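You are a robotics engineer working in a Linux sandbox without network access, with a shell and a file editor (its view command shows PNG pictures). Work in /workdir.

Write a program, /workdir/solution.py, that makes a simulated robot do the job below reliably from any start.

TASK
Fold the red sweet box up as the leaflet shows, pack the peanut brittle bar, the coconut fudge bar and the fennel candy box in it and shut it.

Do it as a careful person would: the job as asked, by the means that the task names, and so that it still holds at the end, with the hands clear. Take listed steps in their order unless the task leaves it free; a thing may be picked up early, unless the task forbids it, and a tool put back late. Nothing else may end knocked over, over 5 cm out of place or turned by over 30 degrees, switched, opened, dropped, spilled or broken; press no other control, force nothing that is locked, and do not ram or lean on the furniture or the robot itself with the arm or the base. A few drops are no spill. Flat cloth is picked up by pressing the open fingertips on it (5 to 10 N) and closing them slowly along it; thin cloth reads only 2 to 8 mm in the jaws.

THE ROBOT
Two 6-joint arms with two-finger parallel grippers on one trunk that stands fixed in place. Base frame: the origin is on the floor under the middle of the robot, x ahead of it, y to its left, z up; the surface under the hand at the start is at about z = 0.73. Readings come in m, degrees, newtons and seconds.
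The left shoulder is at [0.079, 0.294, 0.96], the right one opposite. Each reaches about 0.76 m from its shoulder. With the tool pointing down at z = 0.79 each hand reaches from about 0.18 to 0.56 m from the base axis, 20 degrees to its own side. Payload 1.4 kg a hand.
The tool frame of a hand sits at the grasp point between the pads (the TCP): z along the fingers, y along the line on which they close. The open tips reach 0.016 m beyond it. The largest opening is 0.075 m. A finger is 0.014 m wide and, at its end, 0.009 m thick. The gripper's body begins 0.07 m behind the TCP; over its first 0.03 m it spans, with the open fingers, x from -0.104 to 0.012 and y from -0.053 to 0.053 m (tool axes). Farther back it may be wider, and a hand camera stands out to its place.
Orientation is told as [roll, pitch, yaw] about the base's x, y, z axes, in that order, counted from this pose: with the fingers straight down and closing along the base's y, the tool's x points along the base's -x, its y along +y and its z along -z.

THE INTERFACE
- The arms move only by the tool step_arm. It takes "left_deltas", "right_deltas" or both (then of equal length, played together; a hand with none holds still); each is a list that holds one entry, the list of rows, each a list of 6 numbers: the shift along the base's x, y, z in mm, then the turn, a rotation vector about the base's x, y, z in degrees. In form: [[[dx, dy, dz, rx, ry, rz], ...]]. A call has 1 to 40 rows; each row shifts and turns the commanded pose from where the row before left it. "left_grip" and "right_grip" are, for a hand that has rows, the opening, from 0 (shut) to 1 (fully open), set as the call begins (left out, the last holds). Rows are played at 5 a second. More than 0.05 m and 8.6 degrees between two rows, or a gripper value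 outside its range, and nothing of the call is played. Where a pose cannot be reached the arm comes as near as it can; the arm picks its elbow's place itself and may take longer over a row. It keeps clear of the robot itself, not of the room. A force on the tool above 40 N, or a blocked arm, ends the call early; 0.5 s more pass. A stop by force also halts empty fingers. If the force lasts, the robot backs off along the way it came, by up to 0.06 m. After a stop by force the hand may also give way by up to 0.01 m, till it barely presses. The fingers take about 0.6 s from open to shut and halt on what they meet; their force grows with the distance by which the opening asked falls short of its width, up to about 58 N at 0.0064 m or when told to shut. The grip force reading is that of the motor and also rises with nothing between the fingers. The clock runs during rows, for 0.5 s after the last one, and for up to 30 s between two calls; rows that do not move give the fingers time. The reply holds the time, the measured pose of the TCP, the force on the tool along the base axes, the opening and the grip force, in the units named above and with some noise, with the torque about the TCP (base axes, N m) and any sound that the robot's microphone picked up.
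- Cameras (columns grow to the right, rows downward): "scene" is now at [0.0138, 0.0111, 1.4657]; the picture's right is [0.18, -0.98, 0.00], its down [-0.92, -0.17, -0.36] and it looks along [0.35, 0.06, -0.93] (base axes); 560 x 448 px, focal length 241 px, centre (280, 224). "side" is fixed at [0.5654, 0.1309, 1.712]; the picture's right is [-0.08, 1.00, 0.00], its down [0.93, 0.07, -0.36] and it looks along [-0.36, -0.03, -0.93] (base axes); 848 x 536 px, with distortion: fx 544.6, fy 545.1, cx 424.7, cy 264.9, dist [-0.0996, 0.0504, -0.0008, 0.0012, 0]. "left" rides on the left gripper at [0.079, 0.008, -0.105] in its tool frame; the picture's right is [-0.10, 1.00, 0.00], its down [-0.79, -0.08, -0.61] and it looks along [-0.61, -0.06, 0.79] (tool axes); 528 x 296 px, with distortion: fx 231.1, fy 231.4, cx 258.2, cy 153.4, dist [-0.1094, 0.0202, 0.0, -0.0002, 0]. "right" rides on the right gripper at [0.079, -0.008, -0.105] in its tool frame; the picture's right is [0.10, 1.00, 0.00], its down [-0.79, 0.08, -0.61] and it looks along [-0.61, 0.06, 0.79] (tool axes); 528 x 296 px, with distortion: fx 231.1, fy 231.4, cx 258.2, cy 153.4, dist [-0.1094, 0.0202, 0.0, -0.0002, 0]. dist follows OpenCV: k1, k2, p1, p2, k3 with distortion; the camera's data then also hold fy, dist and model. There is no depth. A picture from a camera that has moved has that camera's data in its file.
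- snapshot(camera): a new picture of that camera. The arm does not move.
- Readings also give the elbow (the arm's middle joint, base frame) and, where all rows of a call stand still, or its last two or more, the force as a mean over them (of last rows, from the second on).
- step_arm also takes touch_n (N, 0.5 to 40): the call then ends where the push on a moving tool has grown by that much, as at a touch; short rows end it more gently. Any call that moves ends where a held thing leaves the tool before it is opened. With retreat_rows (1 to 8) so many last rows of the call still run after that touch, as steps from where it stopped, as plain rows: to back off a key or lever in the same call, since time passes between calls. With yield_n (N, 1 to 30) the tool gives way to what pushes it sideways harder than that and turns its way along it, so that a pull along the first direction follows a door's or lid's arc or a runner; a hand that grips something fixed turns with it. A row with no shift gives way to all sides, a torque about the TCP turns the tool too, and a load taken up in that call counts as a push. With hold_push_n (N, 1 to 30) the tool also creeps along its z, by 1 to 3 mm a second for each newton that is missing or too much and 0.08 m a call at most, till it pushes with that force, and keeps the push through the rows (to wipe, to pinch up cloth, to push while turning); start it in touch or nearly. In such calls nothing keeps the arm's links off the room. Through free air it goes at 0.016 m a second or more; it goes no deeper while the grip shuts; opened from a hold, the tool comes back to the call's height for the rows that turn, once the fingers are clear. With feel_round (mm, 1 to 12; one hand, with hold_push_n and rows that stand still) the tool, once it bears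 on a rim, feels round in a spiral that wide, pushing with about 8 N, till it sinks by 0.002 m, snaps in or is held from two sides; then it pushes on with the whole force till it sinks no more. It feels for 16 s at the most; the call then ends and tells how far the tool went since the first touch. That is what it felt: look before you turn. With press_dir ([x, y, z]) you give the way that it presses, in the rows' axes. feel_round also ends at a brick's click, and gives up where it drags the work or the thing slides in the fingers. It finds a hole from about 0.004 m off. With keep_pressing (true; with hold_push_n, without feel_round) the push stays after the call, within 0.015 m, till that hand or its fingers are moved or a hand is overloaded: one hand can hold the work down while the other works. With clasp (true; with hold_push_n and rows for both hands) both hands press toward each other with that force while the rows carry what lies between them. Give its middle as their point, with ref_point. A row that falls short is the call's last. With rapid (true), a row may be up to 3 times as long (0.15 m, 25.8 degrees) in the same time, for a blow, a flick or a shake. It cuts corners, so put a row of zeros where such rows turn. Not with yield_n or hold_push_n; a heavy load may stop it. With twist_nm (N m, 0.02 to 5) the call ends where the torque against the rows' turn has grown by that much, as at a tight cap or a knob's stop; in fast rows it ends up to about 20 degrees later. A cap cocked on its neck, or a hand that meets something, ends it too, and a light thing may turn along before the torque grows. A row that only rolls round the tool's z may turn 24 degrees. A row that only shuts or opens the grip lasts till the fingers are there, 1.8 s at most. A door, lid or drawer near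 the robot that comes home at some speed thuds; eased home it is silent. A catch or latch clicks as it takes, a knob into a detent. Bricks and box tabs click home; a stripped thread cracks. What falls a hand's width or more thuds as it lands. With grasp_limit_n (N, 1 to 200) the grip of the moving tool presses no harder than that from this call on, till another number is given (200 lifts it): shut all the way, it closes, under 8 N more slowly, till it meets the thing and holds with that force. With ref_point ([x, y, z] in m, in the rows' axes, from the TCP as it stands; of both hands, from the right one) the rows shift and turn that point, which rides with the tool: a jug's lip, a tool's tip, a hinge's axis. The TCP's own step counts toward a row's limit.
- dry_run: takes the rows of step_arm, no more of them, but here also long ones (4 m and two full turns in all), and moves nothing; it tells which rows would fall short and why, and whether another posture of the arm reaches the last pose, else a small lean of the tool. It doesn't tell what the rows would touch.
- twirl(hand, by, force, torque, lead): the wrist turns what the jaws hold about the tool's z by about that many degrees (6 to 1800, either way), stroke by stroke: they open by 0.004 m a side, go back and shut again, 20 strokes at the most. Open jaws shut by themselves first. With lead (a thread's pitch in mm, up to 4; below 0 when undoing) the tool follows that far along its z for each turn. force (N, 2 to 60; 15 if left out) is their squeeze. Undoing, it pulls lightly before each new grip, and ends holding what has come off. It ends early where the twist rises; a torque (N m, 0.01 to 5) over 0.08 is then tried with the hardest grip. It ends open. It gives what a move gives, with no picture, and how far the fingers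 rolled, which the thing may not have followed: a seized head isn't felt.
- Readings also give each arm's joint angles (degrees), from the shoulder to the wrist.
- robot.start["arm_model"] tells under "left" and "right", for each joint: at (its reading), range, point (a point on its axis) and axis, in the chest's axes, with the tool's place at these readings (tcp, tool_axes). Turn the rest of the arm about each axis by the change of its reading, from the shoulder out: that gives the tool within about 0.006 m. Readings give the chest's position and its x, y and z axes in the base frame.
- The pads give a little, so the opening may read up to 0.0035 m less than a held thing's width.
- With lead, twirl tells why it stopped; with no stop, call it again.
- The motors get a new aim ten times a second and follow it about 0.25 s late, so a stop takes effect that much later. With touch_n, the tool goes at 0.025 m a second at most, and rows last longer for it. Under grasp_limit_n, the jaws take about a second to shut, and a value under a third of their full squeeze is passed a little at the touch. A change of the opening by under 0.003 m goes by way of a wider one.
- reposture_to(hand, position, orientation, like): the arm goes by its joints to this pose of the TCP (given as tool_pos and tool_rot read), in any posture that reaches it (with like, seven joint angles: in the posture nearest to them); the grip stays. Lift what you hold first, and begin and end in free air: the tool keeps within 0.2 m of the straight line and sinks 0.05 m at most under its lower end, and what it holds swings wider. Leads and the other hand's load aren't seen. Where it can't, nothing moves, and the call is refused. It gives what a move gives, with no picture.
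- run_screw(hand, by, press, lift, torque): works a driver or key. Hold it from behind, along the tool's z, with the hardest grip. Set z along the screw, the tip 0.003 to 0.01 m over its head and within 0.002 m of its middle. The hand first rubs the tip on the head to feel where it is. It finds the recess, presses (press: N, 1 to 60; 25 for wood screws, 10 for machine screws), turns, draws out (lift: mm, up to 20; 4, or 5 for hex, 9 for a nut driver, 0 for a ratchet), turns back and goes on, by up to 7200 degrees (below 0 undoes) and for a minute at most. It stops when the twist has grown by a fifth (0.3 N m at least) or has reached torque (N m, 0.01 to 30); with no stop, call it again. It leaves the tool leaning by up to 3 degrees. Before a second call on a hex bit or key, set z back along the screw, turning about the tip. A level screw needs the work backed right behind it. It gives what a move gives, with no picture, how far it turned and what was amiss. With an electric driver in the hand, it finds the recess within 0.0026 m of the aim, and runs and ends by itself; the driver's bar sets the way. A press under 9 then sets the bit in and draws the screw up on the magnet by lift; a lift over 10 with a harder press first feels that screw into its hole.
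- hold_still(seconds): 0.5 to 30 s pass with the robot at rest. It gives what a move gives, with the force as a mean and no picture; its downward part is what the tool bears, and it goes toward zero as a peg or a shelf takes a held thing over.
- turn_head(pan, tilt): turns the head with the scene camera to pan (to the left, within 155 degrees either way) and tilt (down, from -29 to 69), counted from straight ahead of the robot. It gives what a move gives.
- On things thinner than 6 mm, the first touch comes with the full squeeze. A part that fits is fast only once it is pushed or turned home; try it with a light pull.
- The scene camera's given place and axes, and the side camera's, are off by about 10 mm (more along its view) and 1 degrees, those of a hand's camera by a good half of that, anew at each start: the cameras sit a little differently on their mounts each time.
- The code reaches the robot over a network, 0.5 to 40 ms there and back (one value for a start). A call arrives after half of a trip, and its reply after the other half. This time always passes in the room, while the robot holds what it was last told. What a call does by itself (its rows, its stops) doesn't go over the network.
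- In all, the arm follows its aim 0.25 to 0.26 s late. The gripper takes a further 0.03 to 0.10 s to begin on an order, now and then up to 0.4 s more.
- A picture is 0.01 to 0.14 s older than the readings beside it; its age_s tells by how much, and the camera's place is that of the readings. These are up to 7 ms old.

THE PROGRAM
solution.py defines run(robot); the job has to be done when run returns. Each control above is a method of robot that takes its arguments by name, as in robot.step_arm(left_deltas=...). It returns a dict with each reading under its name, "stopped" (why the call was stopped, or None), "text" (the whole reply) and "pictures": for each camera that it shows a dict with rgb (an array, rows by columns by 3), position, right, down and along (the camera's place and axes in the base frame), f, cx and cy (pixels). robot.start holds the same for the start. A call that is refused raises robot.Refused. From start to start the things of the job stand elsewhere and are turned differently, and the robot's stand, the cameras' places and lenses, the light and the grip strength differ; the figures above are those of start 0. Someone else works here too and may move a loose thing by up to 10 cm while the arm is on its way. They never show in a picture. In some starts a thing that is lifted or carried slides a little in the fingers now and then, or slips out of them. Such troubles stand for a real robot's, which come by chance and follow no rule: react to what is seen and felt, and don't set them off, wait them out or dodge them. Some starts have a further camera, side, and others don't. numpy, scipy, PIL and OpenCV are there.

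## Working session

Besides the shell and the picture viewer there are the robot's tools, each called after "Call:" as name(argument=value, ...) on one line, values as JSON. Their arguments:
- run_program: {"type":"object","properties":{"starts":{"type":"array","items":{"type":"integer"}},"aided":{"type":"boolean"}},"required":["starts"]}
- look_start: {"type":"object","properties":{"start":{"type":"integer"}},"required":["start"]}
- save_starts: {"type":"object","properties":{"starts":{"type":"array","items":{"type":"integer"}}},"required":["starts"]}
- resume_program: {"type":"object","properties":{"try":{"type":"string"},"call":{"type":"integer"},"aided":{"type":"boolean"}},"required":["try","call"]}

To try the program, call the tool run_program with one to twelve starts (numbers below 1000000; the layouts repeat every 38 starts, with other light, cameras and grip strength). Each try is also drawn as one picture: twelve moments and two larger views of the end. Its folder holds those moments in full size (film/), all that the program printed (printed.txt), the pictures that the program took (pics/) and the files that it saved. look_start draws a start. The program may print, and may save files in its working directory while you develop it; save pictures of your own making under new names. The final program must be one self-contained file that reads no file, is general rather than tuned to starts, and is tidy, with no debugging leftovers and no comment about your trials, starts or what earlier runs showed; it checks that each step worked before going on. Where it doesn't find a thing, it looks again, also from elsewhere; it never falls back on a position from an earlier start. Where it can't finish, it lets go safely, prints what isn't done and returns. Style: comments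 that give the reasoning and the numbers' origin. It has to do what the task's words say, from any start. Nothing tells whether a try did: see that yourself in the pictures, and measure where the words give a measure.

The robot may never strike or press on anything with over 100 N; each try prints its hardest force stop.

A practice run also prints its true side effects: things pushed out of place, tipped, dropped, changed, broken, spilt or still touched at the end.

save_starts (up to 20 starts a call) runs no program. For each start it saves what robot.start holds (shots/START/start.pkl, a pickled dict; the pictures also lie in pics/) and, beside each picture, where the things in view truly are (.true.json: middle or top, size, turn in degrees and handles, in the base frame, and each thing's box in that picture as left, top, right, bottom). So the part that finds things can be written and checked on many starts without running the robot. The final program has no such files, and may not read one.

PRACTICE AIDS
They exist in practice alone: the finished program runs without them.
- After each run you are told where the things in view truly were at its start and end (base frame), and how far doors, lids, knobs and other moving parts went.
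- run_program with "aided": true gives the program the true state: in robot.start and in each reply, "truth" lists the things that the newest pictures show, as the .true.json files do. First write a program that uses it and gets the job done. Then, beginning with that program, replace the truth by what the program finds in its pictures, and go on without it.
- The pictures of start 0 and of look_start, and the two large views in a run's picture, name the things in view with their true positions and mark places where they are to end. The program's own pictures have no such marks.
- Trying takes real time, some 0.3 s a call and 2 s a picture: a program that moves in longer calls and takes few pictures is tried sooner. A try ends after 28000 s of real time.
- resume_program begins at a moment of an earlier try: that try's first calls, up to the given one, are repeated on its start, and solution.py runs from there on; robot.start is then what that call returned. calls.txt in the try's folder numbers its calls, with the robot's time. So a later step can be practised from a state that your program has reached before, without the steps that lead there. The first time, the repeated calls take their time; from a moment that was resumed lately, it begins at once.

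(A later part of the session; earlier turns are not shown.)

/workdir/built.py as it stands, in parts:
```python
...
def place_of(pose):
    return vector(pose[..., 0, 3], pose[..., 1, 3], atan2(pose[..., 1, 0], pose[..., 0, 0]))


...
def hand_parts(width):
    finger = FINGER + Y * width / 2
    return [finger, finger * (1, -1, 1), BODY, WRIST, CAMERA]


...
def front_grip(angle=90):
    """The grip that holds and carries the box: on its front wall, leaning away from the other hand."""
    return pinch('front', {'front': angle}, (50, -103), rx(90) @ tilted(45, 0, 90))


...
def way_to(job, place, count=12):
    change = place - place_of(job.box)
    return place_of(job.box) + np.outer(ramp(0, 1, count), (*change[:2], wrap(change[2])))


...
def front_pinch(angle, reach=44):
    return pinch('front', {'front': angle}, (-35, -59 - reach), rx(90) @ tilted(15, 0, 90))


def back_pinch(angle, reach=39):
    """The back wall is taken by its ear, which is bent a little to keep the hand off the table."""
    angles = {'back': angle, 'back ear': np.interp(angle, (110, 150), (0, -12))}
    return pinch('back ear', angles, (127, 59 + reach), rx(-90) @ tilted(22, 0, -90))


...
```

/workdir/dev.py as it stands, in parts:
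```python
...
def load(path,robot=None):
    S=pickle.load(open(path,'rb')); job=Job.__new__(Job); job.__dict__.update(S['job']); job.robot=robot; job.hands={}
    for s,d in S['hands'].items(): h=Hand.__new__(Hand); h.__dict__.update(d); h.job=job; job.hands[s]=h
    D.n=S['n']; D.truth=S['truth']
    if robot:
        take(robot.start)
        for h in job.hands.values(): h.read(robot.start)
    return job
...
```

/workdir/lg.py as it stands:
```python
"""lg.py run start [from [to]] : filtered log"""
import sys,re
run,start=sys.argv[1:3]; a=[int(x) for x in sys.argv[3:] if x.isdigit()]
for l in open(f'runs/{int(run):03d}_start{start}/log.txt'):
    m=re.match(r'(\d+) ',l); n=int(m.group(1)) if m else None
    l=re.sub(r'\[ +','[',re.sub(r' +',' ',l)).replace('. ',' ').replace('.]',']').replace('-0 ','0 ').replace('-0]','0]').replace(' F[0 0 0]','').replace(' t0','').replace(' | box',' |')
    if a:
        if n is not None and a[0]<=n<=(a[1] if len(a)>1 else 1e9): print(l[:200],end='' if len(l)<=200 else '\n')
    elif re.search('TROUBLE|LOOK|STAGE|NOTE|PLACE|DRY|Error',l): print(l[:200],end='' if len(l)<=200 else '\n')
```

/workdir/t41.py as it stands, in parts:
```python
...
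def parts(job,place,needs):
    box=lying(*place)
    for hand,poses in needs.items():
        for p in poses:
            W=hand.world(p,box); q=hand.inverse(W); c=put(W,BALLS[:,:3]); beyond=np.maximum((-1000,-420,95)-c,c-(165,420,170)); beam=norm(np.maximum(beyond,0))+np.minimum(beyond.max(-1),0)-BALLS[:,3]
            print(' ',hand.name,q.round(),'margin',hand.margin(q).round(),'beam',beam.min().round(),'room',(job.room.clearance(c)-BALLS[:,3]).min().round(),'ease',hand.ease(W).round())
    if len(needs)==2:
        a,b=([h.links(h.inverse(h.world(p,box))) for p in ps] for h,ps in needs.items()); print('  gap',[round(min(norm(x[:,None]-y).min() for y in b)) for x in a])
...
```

```bash
cd /workdir; for s in 3 5; do echo; echo == $s; python3 lg.py 91 $s 200 700 | grep -E " back=| front=" | awk '{printf "%s:%s", $1,$3; for(i=4;i<=NF;i++) if($i ~ /^(back|front)=/) printf " %s",$i; printf " | "}'; done; echo; python3 lg.py 91 5 376 392 | cut -c1-150;  python3 lg.py 91 3 250 262 | cut -c1-150; python3 lg.py 91 3 158 170 | cut -c1-150
```

```text
== 3
212:play:1705 back=48 | 214:play:1710 back=12 | 225:play:1692 back=9 | 231:play:1705 back=63 | 233:play:1710 back=22 | 234:play:1711 back=20 | 246:scoop:1728 back=28 | 247:shut_jaws:1733 back=45 | 250:retreat:655 back=89 | 254:carry:1364 back=84 | 255:bend:1741 back=142 | 257:bend:1741 back=88 | 258:release:1745 back=85 | 271:hold:1379 front=89 | 273:carry:1364 back=82 | 285:fold_ear:1832 back=86 | 286:fold_ear:1832 front=91 | 287:fold_ear:1832 front=89 back=79 | 288:fold_ear:1832 back=69 | 326:arrange:1414 front=91 | 338:fold_ear:1832 back=75 | 340:fold_ear:1832 back=69 | 422:carry:1364 back=71 | 437:hold:1379 front=89 | 454:play:1705 front=91 | 497:bend:1741 back=75 | 523:roll_side:1943 back=77 | 525:roll_side:1947 back=79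 | 527:roll_side:1950 back=81 | 541:straighten_back:1847 back=83 | 542:straighten_back:1848 back=87 | 543:bend:1741 back=92 | 545:straighten_back:1851 back=88 | 548:travel:628 back=86 | 563:roll_side:1943 back=84 | 
== 5
232:carry:1364 front=98 | 248:play:1705 back=43 | 250:play:1710 back=12 | 258:retreat:654 front=100 | 259:retreat:655 front=91 | 260:retreat:659 front=89 | 306:hold:1379 front=79 back=14 | 307:hold:1382 front=90 | 308:carry:1364 front=92 back=16 | 318:play:1692 back=11 | 324:play:1705 back=58 | 326:play:1710 back=18 | 334:retreat:654 front=85 | 366:hold:1379 front=79 back=20 | 367:hold:1382 front=91 | 368:carry:1364 back=22 | 377:travel:628 front=93 | 379:scoop:1728 back=27 | 380:shut_jaws:1733 back=44 | 382:retreat:654 front=91 | 383:retreat:655 back=89 | 387:carry:1364 back=84 | 388:bend:1741 back=142 | 390:bend:1741 back=88 | 391:release:1745 back=85 | 402:hold:1379 front=89 | 403:hold:1382 front=91 back=83 | 419:fold_ear:1832 back=74 | 448:retreat:654 front=89 | 476:fold_ear:1832 front=92 | 478:fold_ear:1832 back=81 | 479:fold_ear:1832 front=90 back=79 | 480:fold_ear:1832 back=72 | 574:roll_side:1942 back=74 | 578:roll_side:1952 back=76 | 591:straighten_back:1847 front=88 | 606:straighten_back:1847 front=86 back=78 | 613:travel:628 back=80 | 626:straighten_back:1852 back=77 | 636:straighten_back:1847 front=84 | 637:straighten_back:1848 back=79 | 640:straighten_back:1851 back=81 | 669:roll_side:1940 front=87 | 674:roll_side:1943 front=90 | 679:roll_side:1950 front=88 | 682:roll_side:1953 front=86 | 
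377 624s travel:628 l [142 122 59] err[-2 0 1][0 0 0] w49.8 front=93 |[0 0.1 -0.3]
378 626s scoop:1727 l [129 90 42] err[2 -3 13][-4 -1 -1] w49.4 Lbackear=8 |[0 0.1 -0.3]
379 627s scoop:1728 l [127 89 28] err[0 2 -1][1 0 0] w18.4 back=27 Lbackear=12 |[0 0.1 -0.3]
380 628s shut_jaws:1733 l [128 87 30] err[1 0 1][0 0 0] w1.5 back=44 Lbackear=0 |[0.6 0.9 -0.6]
381 631s bend:1741 l [127 60 41] err[0 1 0][0 0 -1] F[0 0 -5] w1.5 |[0.6 0.9 -0.3]
382 632s retreat:654 r [52 -57 31] err[1 -11 -14][-2 1 0] w2.4 front=91 |[0.6 0.9 -0.3] t1
383 633s retreat:655 r [49 -45 48] err[-1 1 2][0 0 0] w26.5 back=89 frontear=-8 |[1.2 1.7 -0.3]
384 634s retreat:659 r [87 -48 95] err[1 -2 -1][0 0 0] w26.5 |[1.2 1.7 -0.3]
386 640s travel:628 r [314 -339 218] err[1 0 3][0 0 0] w26.5 |[0.6 0.9 -0.6]
386 640s PLACE [390 80 -12] ['left'] [12]
387 645s carry:1364 l [20 106 39] err[13 -17 -2][-5 -3 0] F[0 0 -5] w1.5 back=84 Lbackear=-5 |[28.8 -30 -43.6] t1
388 648s bend:1741 l [118 20 33] err[-8 -6 8][-3 7 0] F[0 0 -5] w3.8 back=142 Lbackear=-8 Louter=2 |[7.8 -18.1 -3.4] t2
390 664s bend:1741 l [127 59 39] err[0 -1 -1][0 0 0] w1.9 back=88 backear=-20 Lbackear=1 |[1.3 -1.1 -1.4] t3
391 665s release:1745 l [125 61 40] err[-2 1 -1][0 0 0] w23.6 back=85 Lbackear=-1 Louter=0 |[1.3 -1.1 -1.4]
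392 666s release:1746 l [147 63 86] err[1 1 -2][0 0 0] w23.6 |[1.3 -1.1 -1.4]
250 456s retreat:655 l [49 -52 45] err[0 2 -1][0 0 0] w26.5 back=89 |[0.8 -0.2 0 ]
251 458s retreat:659 l [84 -53 96] err[0 1 0][0 0 0] w26.5 |[0.8 -0.2 0 ]
253 463s travel:628 l [360 -291 216] err[-1 0 1][0 0 0] w26.5 |[0.8 -0.2 0.3]
253 463s PLACE [360 -120 12] ['right'] [12]
254 466s carry:1364 r [60 106 36] err[5 -26 -4][-6 -2 1] F[0 0 -5] w1.6 back=84 backear=-14 |[-13 -16.3 29.3] t1
255 470s bend:1741 r [114 22 32] err[-13 -6 8][-3 8 1] F[0 0 -5] w4.1 back=142 backear=-8 outer=2 |[-9.3 -18.5 2.9] t4
257 486s bend:1741 r [121 61 37] err[-6 1 -1][0 0 0] w1.4 back=88 backear=1 Lbackear=-22 |[-2.4 -0.6 0.9] t2
258 487s release:1745 r [124 61 36] err[-3 1 -2][0 0 0] w23.5 back=85 outer=0 Lbackear=-9 |[-2.4 -0.6 0.9]
259 488s release:1746 r [143 63 83] err[-3 1 -2][0 0 0] w23.5 |[-2.4 -0.6 0.9]
261 494s travel:628 r [-3 -60 211] err[-5 0 2][0 0 1] w74.9 |[-2.4 -0.6 0.9]
158 283s travel:628 r [-24 -128 63] err[-1 -4 -3][0 0 0] w50.1 |[0.4 0.5 -0.1]
159 284s scoop:1727 r [-34 -95 34] err[1 -2 -2][0 -1 0] w50.1 |[0.4 0.5 -0.1]
160 285s scoop:1728 r [-37 -93 33] err[-2 -3 1][0 0 0] w17.9 |[-0.7 6.2 -0.7]
161 286s shut_jaws:1733 r [-36 -89 37] err[-1 1 4][2 0 0] w2.5 front=42 |[-0.6 9 -0.5]
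162 289s bend:1741 r [-38 -54 54] err[-3 5 9][2 0 0] F[0 0 -5] w2.5 front=86 |[-1.4 8.3 -0.7]
162 289s PLACE [420 -140 -60] ['right'] [12]
163 291s carry:1364 r [-42 -56 54] err[-4 2 9][2 0 2] F[0 0 -5] w2.5 |[8.8 -2.7 -14.4]
164 295s bend:1741 r [-40 -9 36] err[-5 2 13][0 1 0] F[0 0 -5] w3.6 front=143 back=2 frontear=-10 Lfrontear=-10 |[-4.1 6.7 0.2] t2
166 310s bend:1741 r [-37 -66 56] err[-2 -5 2][0 1 0] w2.2 front=88 back=0 frontear=-22 Lfrontear=-22 |[-1.1 -4.2 0 ] t1
167 312s release:1745 r [-36 -64 53] err[-1 -3 -1][0 0 0] w24.3 |[-1.1 -4.2 0 ]
168 313s release:1746 r [-22 -66 102] err[0 -4 -1][0 0 0] w24.3 |[-1.1 -4.2 0 ]
170 318s travel:628 r [143 108 78] err[-1 -2 0][1 0 0] w74.6 |[-1.1 -4.2 -0.1]
```

```bash
cd /workdir; python3 lg.py 91 3 464 572 | grep -vE "travel|TRY|PLACE" | cut -c1-150 | sed 's/ |.*//'
```

```text
464 836s arrange:1414 r [45 -58 44] err[-4 -1 -2][0 0 0] F[0 0 -8] w2.5
467 844s scoop:1727 l [206 2 26] err[2 2 -1][0 0 0] w49.9
468 846s scoop:1728 l [196 2 30] err[3 2 -4][0 -1 0] w18.1 Louter=4 Ltop=3 Linner=27
469 848s shut_jaws:1733 l [194 2 32] err[1 2 -2][0 0 0] w1.7 Louter=2 Ltop=7 Linner=36
470 852s bend:1741 l [87 3 111] err[6 3 -1][0 -2 0] F[-1 0 0] w1.7 Lfrontear=90 Louter=89 Ltop=0 Linner=17
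472 858s bend:1741 l [153 2 94] err[1 2 -1][0 0 1] w1.7 Lfrontear=87 Louter=51 Linner=20
473 859s crease_side:1895 l [154 2 93] err[2 2 -2][0 0 0] w29.7 Louter=47
474 861s crease_side:1896 l [140 -2 49] err[0 1 -3][0 0 0] w29.7
475 862s crease_side:1897 l [141 -3 47] err[1 0 -5][0 -1 0] w9.9 Louter=42 Linner=16
476 863s shut_jaws:1733 l [141 -2 48] err[1 0 -4][0 0 0] w2.8 Louter=45 Ltop=3 Linner=3
477 866s bend:1741 l [148 -1 41] err[0 2 -2][-1 1 0] F[2.3 0 -3.3] w2.7 Louter=35 Ltop=36 Linner=-2
478 869s bend:1741 l [157 -1 13] err[1 1 -3][-1 1 0] F[1 0 -5.9] w2.5 Louter=7 Ltop=102 Linner=-4
480 878s bend:1741 l [133 -2 58] err[8 1 -4][0 -2 0] w2.6 Louter=53 Ltop=54 Linner=0
481 880s bend:1741 l [96 -2 72] err[5 0 2][0 -1 0] F[-2 0 0] w2.6 Lfrontear=90 Louter=88 Ltop=19
483 889s bend:1741 l [132 -2 59] err[3 1 0][0 -1 0] w2.6 Lfrontear=88 Louter=53 Ltop=52
484 890s crease_side:1905 l [129 -1 58] err[0 1 -1][0 0 0] w34.2 Louter=49 Ltop=48 Linner=5
485 892s crease_side:1906 l [180 -31 139] err[-1 2 -1][0 0 0] w34.2
491 901s LOOK 363/410 s1 cpu0.2 [368.9 -120.8 -6.1] err [0.3 1.1 -0.3] {'left inner': 10} WRONG
492 903s arrange:1414 r [46 -58 44] err[-4 -1 -2][-1 0 0] F[0 0 -8] w2.5
495 909s straighten_back:1847 l [87 34 50] err[0 -1 -4][0 0 0] w23.8 Louter=44 Linner=10
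496 910s straighten_back:1848 l [89 33 50] err[1 -1 -4][0 -1 0] w1.9 Lbackear=91
497 912s bend:1741 l [88 31 48] err[-3 15 7][3 0 -1] F[0 0 -3] w1.9 back=75
498 913s straighten_back:1850 l [90 32 49] err[-1 11 4][2 0 0] w1.9 Ltop=46
499 914s straighten_back:1851 l [90 25 45] err[-1 4 0][1 0 0] w23.8 Louter=42
500 915s straighten_back:1852 l [91 11 83] err[0 1 -2][0 0 0] w23.8
506 926s LOOK 278/433 s16 cpu0.2 [368.9 -120.8 -6.1] err [0.3 1.1 -0.1] {'lid': 9, 'wing': -10, 'left wing': -8} WRONG
507 928s arrange:1414 r [46 -58 44] err[-4 -1 -2][-1 0 0] F[0 0 -8] w2.5
511 940s roll_side:1933 l [154 -4 63] err[1 3 -2][0 0 0] w71.8 Louter=44
512 942s roll_side:1936 l [111 -6 37] err[-9 2 5][1 1 1] F[-3 0 0] w71.8 Louter=67 Ltop=52 Linner=10
513 944s roll_side:1936 l [92 -4 38] err[-3 4 7][1 1 1] F[-6 0 0] w71.9 Lfrontear=90 Lbackear=95 Louter=90 Ltop=47
514 946s roll_side:1940 l [91 -3 31] err[-3 5 1][1 0 0] F[-6 0 -2] w66.4 Lbackear=99 Ltop=61 Linner=20
515 948s NOTE stopped in row 3 (left hand): the held thing left the tool; the commanded pose is now the measured one {'stopped in row 3 (left hand)': 
516 949s roll_side:1940 r [50 -56 44] err[0 1 -2][0 0 0] F[0 0 -8] w2.5 Ltop=58 Linner=42
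517 950s roll_side:1940 l [90 -4 33] err[-5 4 2][1 1 0] F[-5 0 -2] w55.8
517 950s roll_side:1940 l [90 -4 33] err[-5 4 2][1 1 0] F[-5 0 -2] w55.8
518 952s roll_side:1940 l [88 -7 34] err[-6 1 3][0 1 1] F[-4 0 -2] w46.2 Lbackear=95 Ltop=51 Linner=68
519 953s NOTE stopped in row 3 (left hand): the held thing left the tool; the commanded pose is now the measured one {'stopped in row 3 (left hand)': 
520 955s roll_side:1940 r [53 -57 44] err[3 0 -2][0 0 -1] F[0 0 -8] w2.5 Lbackear=89 Louter=88 Ltop=46 Linner=86
521 957s roll_side:1940 l [88 -6 35] err[-6 2 4][0 2 1] F[-3 0 -2] w34.6 Lbackear=92 Louter=90 Ltop=44 Linner=94
521 957s roll_side:1940 l [88 -6 35] err[-6 2 4][0 2 1] F[-3 0 -2] w34.6
522 959s roll_side:1942 l [69 -1 38] err[-9 1 13][0 2 1] F[-2 0 -4] w34.7 Ltop=42 Linner=102
523 960s roll_side:1943 l [76 -1 38] err[-8 2 13][0 2 1] F[-2 0 0] w24.7 back=77 Lbackear=89 Linner=112
524 962s roll_side:1944 l [82 -1 37] err[-8 1 12][1 2 1] w8.4 Ltop=53 Linner=125
525 964s roll_side:1947 l [81 -2 37] err[-10 1 12][0 2 1] w11.4 back=79 Ltop=51 Linner=122
526 966s roll_side:1950 l [79 -2 29] err[-11 0 5][0 2 1] F[0 0 -12] w10.8 Ltop=54
527 967s roll_side:1950 l [80 -7 7] err[-10 -4 -17][-1 2 1] F[0 0 -18] w10.7 back=81 Ltop=56
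528 968s roll_side:1950 l [80 -7 5] err[-11 -4 -17][-1 3 1] F[0 0 -22] w10.5 Ltop=58 Linner=120
529 970s roll_side:1951 l [85 -5 6] err[-5 -2 -15][-1 2 0] w10.5
530 971s roll_side:1952 l [84 -3 20] err[-6 0 -1][-1 2 0] w30.3 Ltop=60 Linner=106
531 973s roll_side:1953 l [92 -36 88] err[1 -2 -1][-1 1 0] w30.4 Lfrontear=87 Lbackear=86 Louter=52 Ltop=45 Linner=68
537 985s LOOK none [367.9 -123.8 -6.1] err [-3.1 0.7 0 ] {'back': -8, 'left outer': 38, 'left top': 9, 'left inner': 67} WRONG
538 987s arrange:1414 r [47 -58 43] err[0 -2 -2][0 -1 0] F[0 0 -8] w2.5
541 997s straighten_back:1847 l [74 27 74] err[-17 1 25][2 3 1] w24.5 back=83 Lbackear=110 Louter=62 Linner=70
542 998s straighten_back:1848 l [79 28 73] err[-12 2 24][2 2 1] w0.0 back=87 Lbackear=127 Louter=69 Ltop=48 Linner=67
543 1000s bend:1741 l [72 27 71] err[-19 11 30][4 3 1] F[0 0 -3] w0.0 back=92 Lbackear=139 Louter=73 Ltop=53 Linner=62
544 1000s straighten_back:1850 l [75 28 72] err[-17 8 27][4 3 1] w0.0 Lbackear=137
545 1002s straighten_back:1851 l [67 28 73] err[-24 8 28][3 5 1] w24.1 back=88 Lbackear=111 Louter=67
546 1003s straighten_back:1852 l [88 14 87] err[-4 3 2][0 1 0] w24.1 Lbackear=92 Louter=52 Ltop=48 Linner=66
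552 1015s LOOK 314/383 s2 cpu0.2 [367.9 -123.8 -6.1] err [1.5 -0.2 -0.2] {} 
553 1017s arrange:1414 r [46 -58 43] err[0 -2 -2][0 -1 0] F[0 0 -8] w2.5
557 1030s roll_side:1933 l [118 -9 46] err[-1 -1 -4][0 1 1] w72.0
558 1032s roll_side:1936 l [106 -9 21] err[-6 -1 2][1 1 1] F[-3 0 0] w72.1 Louter=62
559 1035s roll_side:1936 l [96 -10 26] err[-9 -2 2][0 2 1] F[-6 0 0] w72.1 Lfrontear=90 Louter=90
560 1036s roll_side:1940 l [94 -10 26] err[0 -2 -4][0 0 0] F[-4 0 -2] w47.6 Ltop=52 Linner=75
561 1037s roll_side:1940 l [95 -10 25] err[1 -2 -5][0 0 0] F[-3 0 -2] w34.2 Lbackear=90 Ltop=60 Linner=87
562 1039s roll_side:1942 l [77 -11 12] err[0 -8 -12][-2 1 1] F[-2 0 -4] w34.2 Ltop=64 Linner=92
563 1041s roll_side:1943 l [84 -9 18] err[0 -7 -6][-1 0 1] F[-2 0 0] w21.6 back=84 Ltop=67 Linner=100
564 1043s roll_side:1944 l [90 -8 20] err[-1 -6 -4][-1 0 0] w8.2 Linner=112
565 1044s roll_side:1947 l [90 -8 20] err[0 -6 -5][-1 0 0] w9.0
566 1046s roll_side:1950 l [87 -10 20] err[-3 -7 -5][-1 1 1] F[0 0 -12] w9.0
567 1047s NOTE {'heard': 'click, click'}
567 1047s roll_side:1950 l [87 -12 17] err[-4 -9 -7][-2 1 1] F[0 0 -18] w9.3 Ltop=81 Linner=100
568 1048s roll_side:1951 l [90 -9 17] err[0 -6 -6][-2 0 0] w9.2
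569 1050s roll_side:1952 l [89 -4 22] err[-1 -1 -2][-1 1 0] w30.1
570 1051s roll_side:1953 l [91 -36 90] err[0 -2 -2][0 1 0] w30.1
```

```bash
cd /workdir; python3 lg.py 91 6 100 130 | grep -E "play|scoop|shut|LOOK" | cut -c1-130; for s in 14 9 5; do python3 lg.py 91 $s 90 240 | grep -E "play:17(05|10)|scoop|shut_j|bend" | head -12 | cut -c1-130; done; python3 - <<'E'
from t41 import *
job=load(sorted(glob.glob('runs/091_start9/st/0245*'))[0])
for p in np.vstack([place_of(job.box),way_to(job,np.array([360,-60,-114.]),4)]):
    for h in job.hands.values(): parts(job,p,{h:[front_grip()]})
for a in (120,135,145,150,156):
    P=put(back_pinch(a),np.vstack(hand_parts(2))); print(a,P[P[:,2].argmin()], [put(back_pinch(a),p)[:,2].min().round() for p in hand_parts(2)],[put(front_pinch(a),p)[:,2].min().round() for p in hand_parts(2)])
E
```

```text
106 159s LOOK 450/485 s3 cpu0.2 [415.7 -79.3 -46 ] err [0.1 -1.4 0.3] {} 
109 166s play:1692 r [14 -93 7] err[1 -1 0][0 0 0] w74.7 |[-0.1 1.4 -0.4]
110 167s play:1693 r [22 -129 2] err[1 -1 2][0 0 0] F[0 0 -0.5] w74.7 |[-0.1 1.4 -0.4]
111 168s play:1694 r [22 -126 2] err[1 -3 2][-1 0 0] F[0 0.5 -0.5] w74.8 |[-0.1 1.4 -0.4]
112 169s play:1695 r [17 -80 3] err[0 -5 1][-1 0 0] F[0 0 -14] w74.6 |[-0.1 1.4 -0.4]
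113 176s play:1696 r [17 -80 3] err[0 -4 1][-1 0 0] F[0 0 -14] w70.5 |[-0.1 -0.1 -0.3]
114 177s play:1703 r [13 -45 5] err[-1 0 2][-1 -1 0] F[0 0 -18] w69.2 |[-0.1 -0.1 -0.3]
115 179s play:1705 r [14 -40 -6] err[0 10 -9][1 0 -1] F[0 0 -18] w48.7 front=10 |[-0.1 -0.1 -0.6]
117 183s play:1710 r [17 -85 42] err[4 -2 -1][-1 -2 -1] w74.8 |[2.1 -6.4 -0.1]
118 186s play:1711 r [11 -98 56] err[-1 0 2][0 0 0] w74.8 |[2.1 -6.4 -0.1]
124 192s LOOK 393/508 s2 cpu0.1 [408.7 -75.3 -46 ] err [1.5 -0.4 0.5] {} 
127 201s scoop:1727 r [-36 -95 38] err[-1 -2 3][0 0 0] w50.0 front=8 |[-1.5 1.8 -0.8]
128 202s scoop:1728 r [-35 -91 33] err[0 -1 0][0 0 0] w18.1 |[-1.5 1.8 -0.8]
129 203s shut_jaws:1733 r [-35 -90 30] err[0 0 -2][0 0 0] w0.2 |[-1.5 1.8 -0.8]
129 203s TROUBLE Trouble('the jaws missed the card') ['counted:129', 'fold_front:1786', 'scoop:1729', 'shut_jaws:1735']
128 212s play:1705 r [15 -49 -5] err[2 0 -8][-1 0 -1] F[0 0 -18] w53.7 front=22 |[-0.4 1 0 ]
130 215s play:1710 r [12 -84 44] err[0 -3 1][-1 -1 -1] w75.1 |[0.3 -2 0 ]
140 235s scoop:1727 r [-37 -98 28] err[-2 1 -1][0 0 0] w49.8 |[0.7 -0.1 0.1]
141 236s scoop:1728 r [-34 -90 30] err[1 0 -3][0 0 0] w17.9 |[3.8 17.3 0.3] t1
142 238s shut_jaws:1733 r [-33 -85 37] err[2 5 5][2 -1 -1] w2.3 front=39 |[6.4 18.9 -0.2]
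143 240s bend:1741 r [-37 -46 59] err[-2 13 13][4 -1 0] F[0 0 -5] w2.3 front=82 |[3.9 20.9 -0.7]
145 246s bend:1741 r [-37 -6 38] err[-2 1 13][-1 0 -1] F[0 0 -5] w3.2 front=141 frontear=-8 Lfrontear=-8 |[2.9 8.8 -3.3]
147 262s bend:1741 r [-35 -63 61] err[0 -2 2][-1 0 0] w2.0 front=89 frontear=-13 Lfrontear=-13 |[4.3 -4.8 -0.6] t1
193 343s play:1705 r [105 49 -4] err[5 1 -7][0 -2 0] F[0 0 -18] w58.0 back=44 backear=20 |[1.2 1.7 -0.5]
195 346s play:1710 r [100 86 46] err[-5 6 4][1 0 0] w75.0 back=13 backear=6 |[1.2 1.7 -0.5]
212 377s play:1705 r [105 46 -6] err[5 1 -9][0 -1 0] F[0 0 -18] w56.4 back=58 backear=20 |[0.3 0.9 0.1]
214 380s play:1710 r [103 85 45] err[0 7 1][1 0 -1] w74.7 back=18 backear=6 |[0.3 0.9 0.1]
184 273s play:1705 r [12 -41 -11] err[0 8 -14][0 1 -1] F[0 0 -18] w37.6 front=6 |[0.7 -2.1 0.2]
185 275s play:1710 r [15 -84 44] err[3 -2 0][-1 -1 0] w74.7 |[-0.1 -2.8 0.4]
201 300s play:1705 r [12 -50 -2] err[2 -3 -5][-1 0 -1] F[0 0 -18] w56.4 front=58 |[0.7 0.5 -0.1]
203 304s play:1710 r [11 -85 48] err[2 -5 4][-1 0 0] w75.4 front=28 |[0.7 0.5 -0.1]
213 323s scoop:1727 r [-32 -91 35] err[3 3 1][0 0 0] w49.9 |[-0.1 -1 0.1]
214 324s scoop:1728 r [-32 -88 32] err[3 2 -1][0 0 0] w18.1 |[1.6 10.9 0.3] t1
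215 326s shut_jaws:1733 r [-34 -85 37] err[1 5 4][2 0 0] w2.0 front=42 |[-0.4 11.8 0.4]
216 328s bend:1741 r [-35 -52 55] err[0 7 9][2 0 0] F[0 0 -5] w2.0 front=86 |[-0.4 11.8 0.3]
218 335s bend:1741 r [-33 -16 40] err[2 -5 17][-2 0 1] F[0 0 -5] w3.6 front=144 back=4 frontear=-12 Lfrontear=-12 |[0.7 -0.3 -0.5]
220 351s bend:1741 r [-32 -60 54] err[3 1 0][0 0 0] w2.1 front=88 back=0 frontear=-25 Lfrontear=-25 |[2 0.2 0.5]
141 232s play:1705 r [16 -41 -8] err[-1 5 -11][0 0 0] F[0 0 -18] w49.1 front=19 |[0.6 0.7 -0.2]
143 235s play:1710 r [16 -84 41] err[0 -5 -3][-1 0 0] w74.9 |[0.9 -3.5 0.1]
153 252s scoop:1727 r [-40 -100 30] err[-5 1 3][0 1 0] w49.9 |[0.1 1.3 -0.1]
154 253s scoop:1728 r [-37 -93 30] err[-2 -3 -3][-1 0 0] w17.9 |[1.3 14.8 -0.1] t2
155 254s shut_jaws:1733 r [-36 -86 38] err[-1 5 5][2 0 0] w2.4 front=41 |[2 15.6 -0.3]
156 257s bend:1741 r [-37 -49 57] err[-2 10 12][3 0 0] F[0 0 -5] w2.4 front=85 |[1.3 14.8 -0.8]
158 263s bend:1741 r [-24 -8 16] err[11 0 -8][0 -5 0] F[0 0 -5] w3.3 front=142 back=2 frontear=-10 Lfrontear=-10 |[-6.2 13.4 -2 ] 
160 279s bend:1741 r [-32 -76 80] err[3 -15 22][-2 1 1] w2.3 front=90 back=0 frontear=-23 Lfrontear=-23 |[34.6 -9.7 0.8]
  right [ 43.  18. 146. -30.  96.   4.] margin 29.0 beam 28.0 room 8.0 ease 4.0
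  left [  29.   85.   12.  104.   50. -125.] margin -16.0 beam 232.0 room 91.0 ease -16.0
  right [ 41.  16. 150. -32.  90.  -3.] margin 25.0 beam 24.0 room -8.0 ease -4.0
  left [  30.   61.   60.   74.   47. -115.] margin 3.0 beam 205.0 room 112.0 ease 3.0
  right [ 39.  14. 153. -32.  83. -10.] margin 22.0 beam 25.0 room -32.0 ease -16.0
  left [  30.   50.   81.   56.   45. -104.] margin 14.0 beam 176.0 room 141.0 ease 14.0
  right [ 37.  12. 155. -31.  76. -18.] margin 20.0 beam 28.0 room -32.0 ease -16.0
  left [ 32.  41.  98.  39.  45. -91.] margin 27.0 beam 148.0 room 172.0 ease 27.0
  right [ 34.  11. 156. -28.  69. -26.] margin 19.0 beam 34.0 room -20.0 ease -10.0
  left [ 34.  33. 112.  23.  46. -77.] margin 41.0 beam 120.0 room 159.0 ease 41.0
120 [132.1  33.7  29.8] [np.float64(35.0), np.float64(30.0), np.float64(48.0), np.float64(109.0), np.float64(142.0)] [np.float64(39.0), np.float64(33.0), np.float64(82.0), np.float64(142.0), np.float64(98.0)]
135 [132.6  29.6  24.6] [np.float64(32.0), np.float64(25.0), np.float64(36.0), np.float64(90.0), np.float64(110.0)] [np.float64(32.0), np.float64(24.0), np.float64(52.0), np.float64(105.0), np.float64(74.0)]
145 [132.8  27.3  21. ] [np.float64(30.0), np.float64(21.0), np.float64(29.0), np.float64(77.0), np.float64(83.0)] [np.float64(27.0), np.float64(18.0), np.float64(29.0), np.float64(77.0), np.float64(55.0)]
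150 [132.8  26.3  19.1] [np.float64(28.0), np.float64(19.0), np.float64(26.0), np.float64(70.0), np.float64(69.0)] [np.float64(24.0), np.float64(14.0), np.float64(18.0), np.float64(62.0), np.float64(45.0)]
156 [157.8 -69.7  15.3] [np.float64(25.0), np.float64(15.0), np.float64(15.0), np.float64(56.0), np.float64(52.0)] [np.float64(20.0), np.float64(10.0), np.float64(4.0), np.float64(43.0), np.float64(33.0)]
```

```bash
cd /workdir; ls; wc -l src/*.py
```

```text
__pycache__
build.py
built.py
core.py
dev.py
dp.py
e1_walls.py
ed.py
fake.py
feas.py
geo.py
lg.py
lib0.py
model.py
mont.py
pics
plan.py
runs
shots
solution.py
src
start0
survey.py
t1.py
t10.py
t11.py
t12.py
t13.py
t14.py
t15.py
t16.py
t17.py
t18.py
t19.py
t2.py
t20.py
t21.py
t22.py
t23.py
t24.py
t25.py
t26.py
t27.py
t28.py
t29.py
t3.py
t30.py
t31.py
t32.py
t33.py
t34.py
t35.py
t36.py
t37.py
t38.py
t39.py
t4.py
t40.py
t41.py
t5.py
t6.py
t7.py
t8.py
t9.py
v
vis0.py
vw.py
   174 src/10_geometry.py
    90 src/20_blank.py
   150 src/30_arm.py
   290 src/40_hand.py
   346 src/50_sight.py
   242 src/60_job.py
   205 src/70_place.py
   126 src/75_sweets.py
   457 src/80_fold.py
    44 src/90_run.py
  2124 total
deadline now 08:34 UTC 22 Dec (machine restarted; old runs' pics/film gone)
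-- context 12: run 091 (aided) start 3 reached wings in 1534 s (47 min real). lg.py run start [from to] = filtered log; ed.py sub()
```

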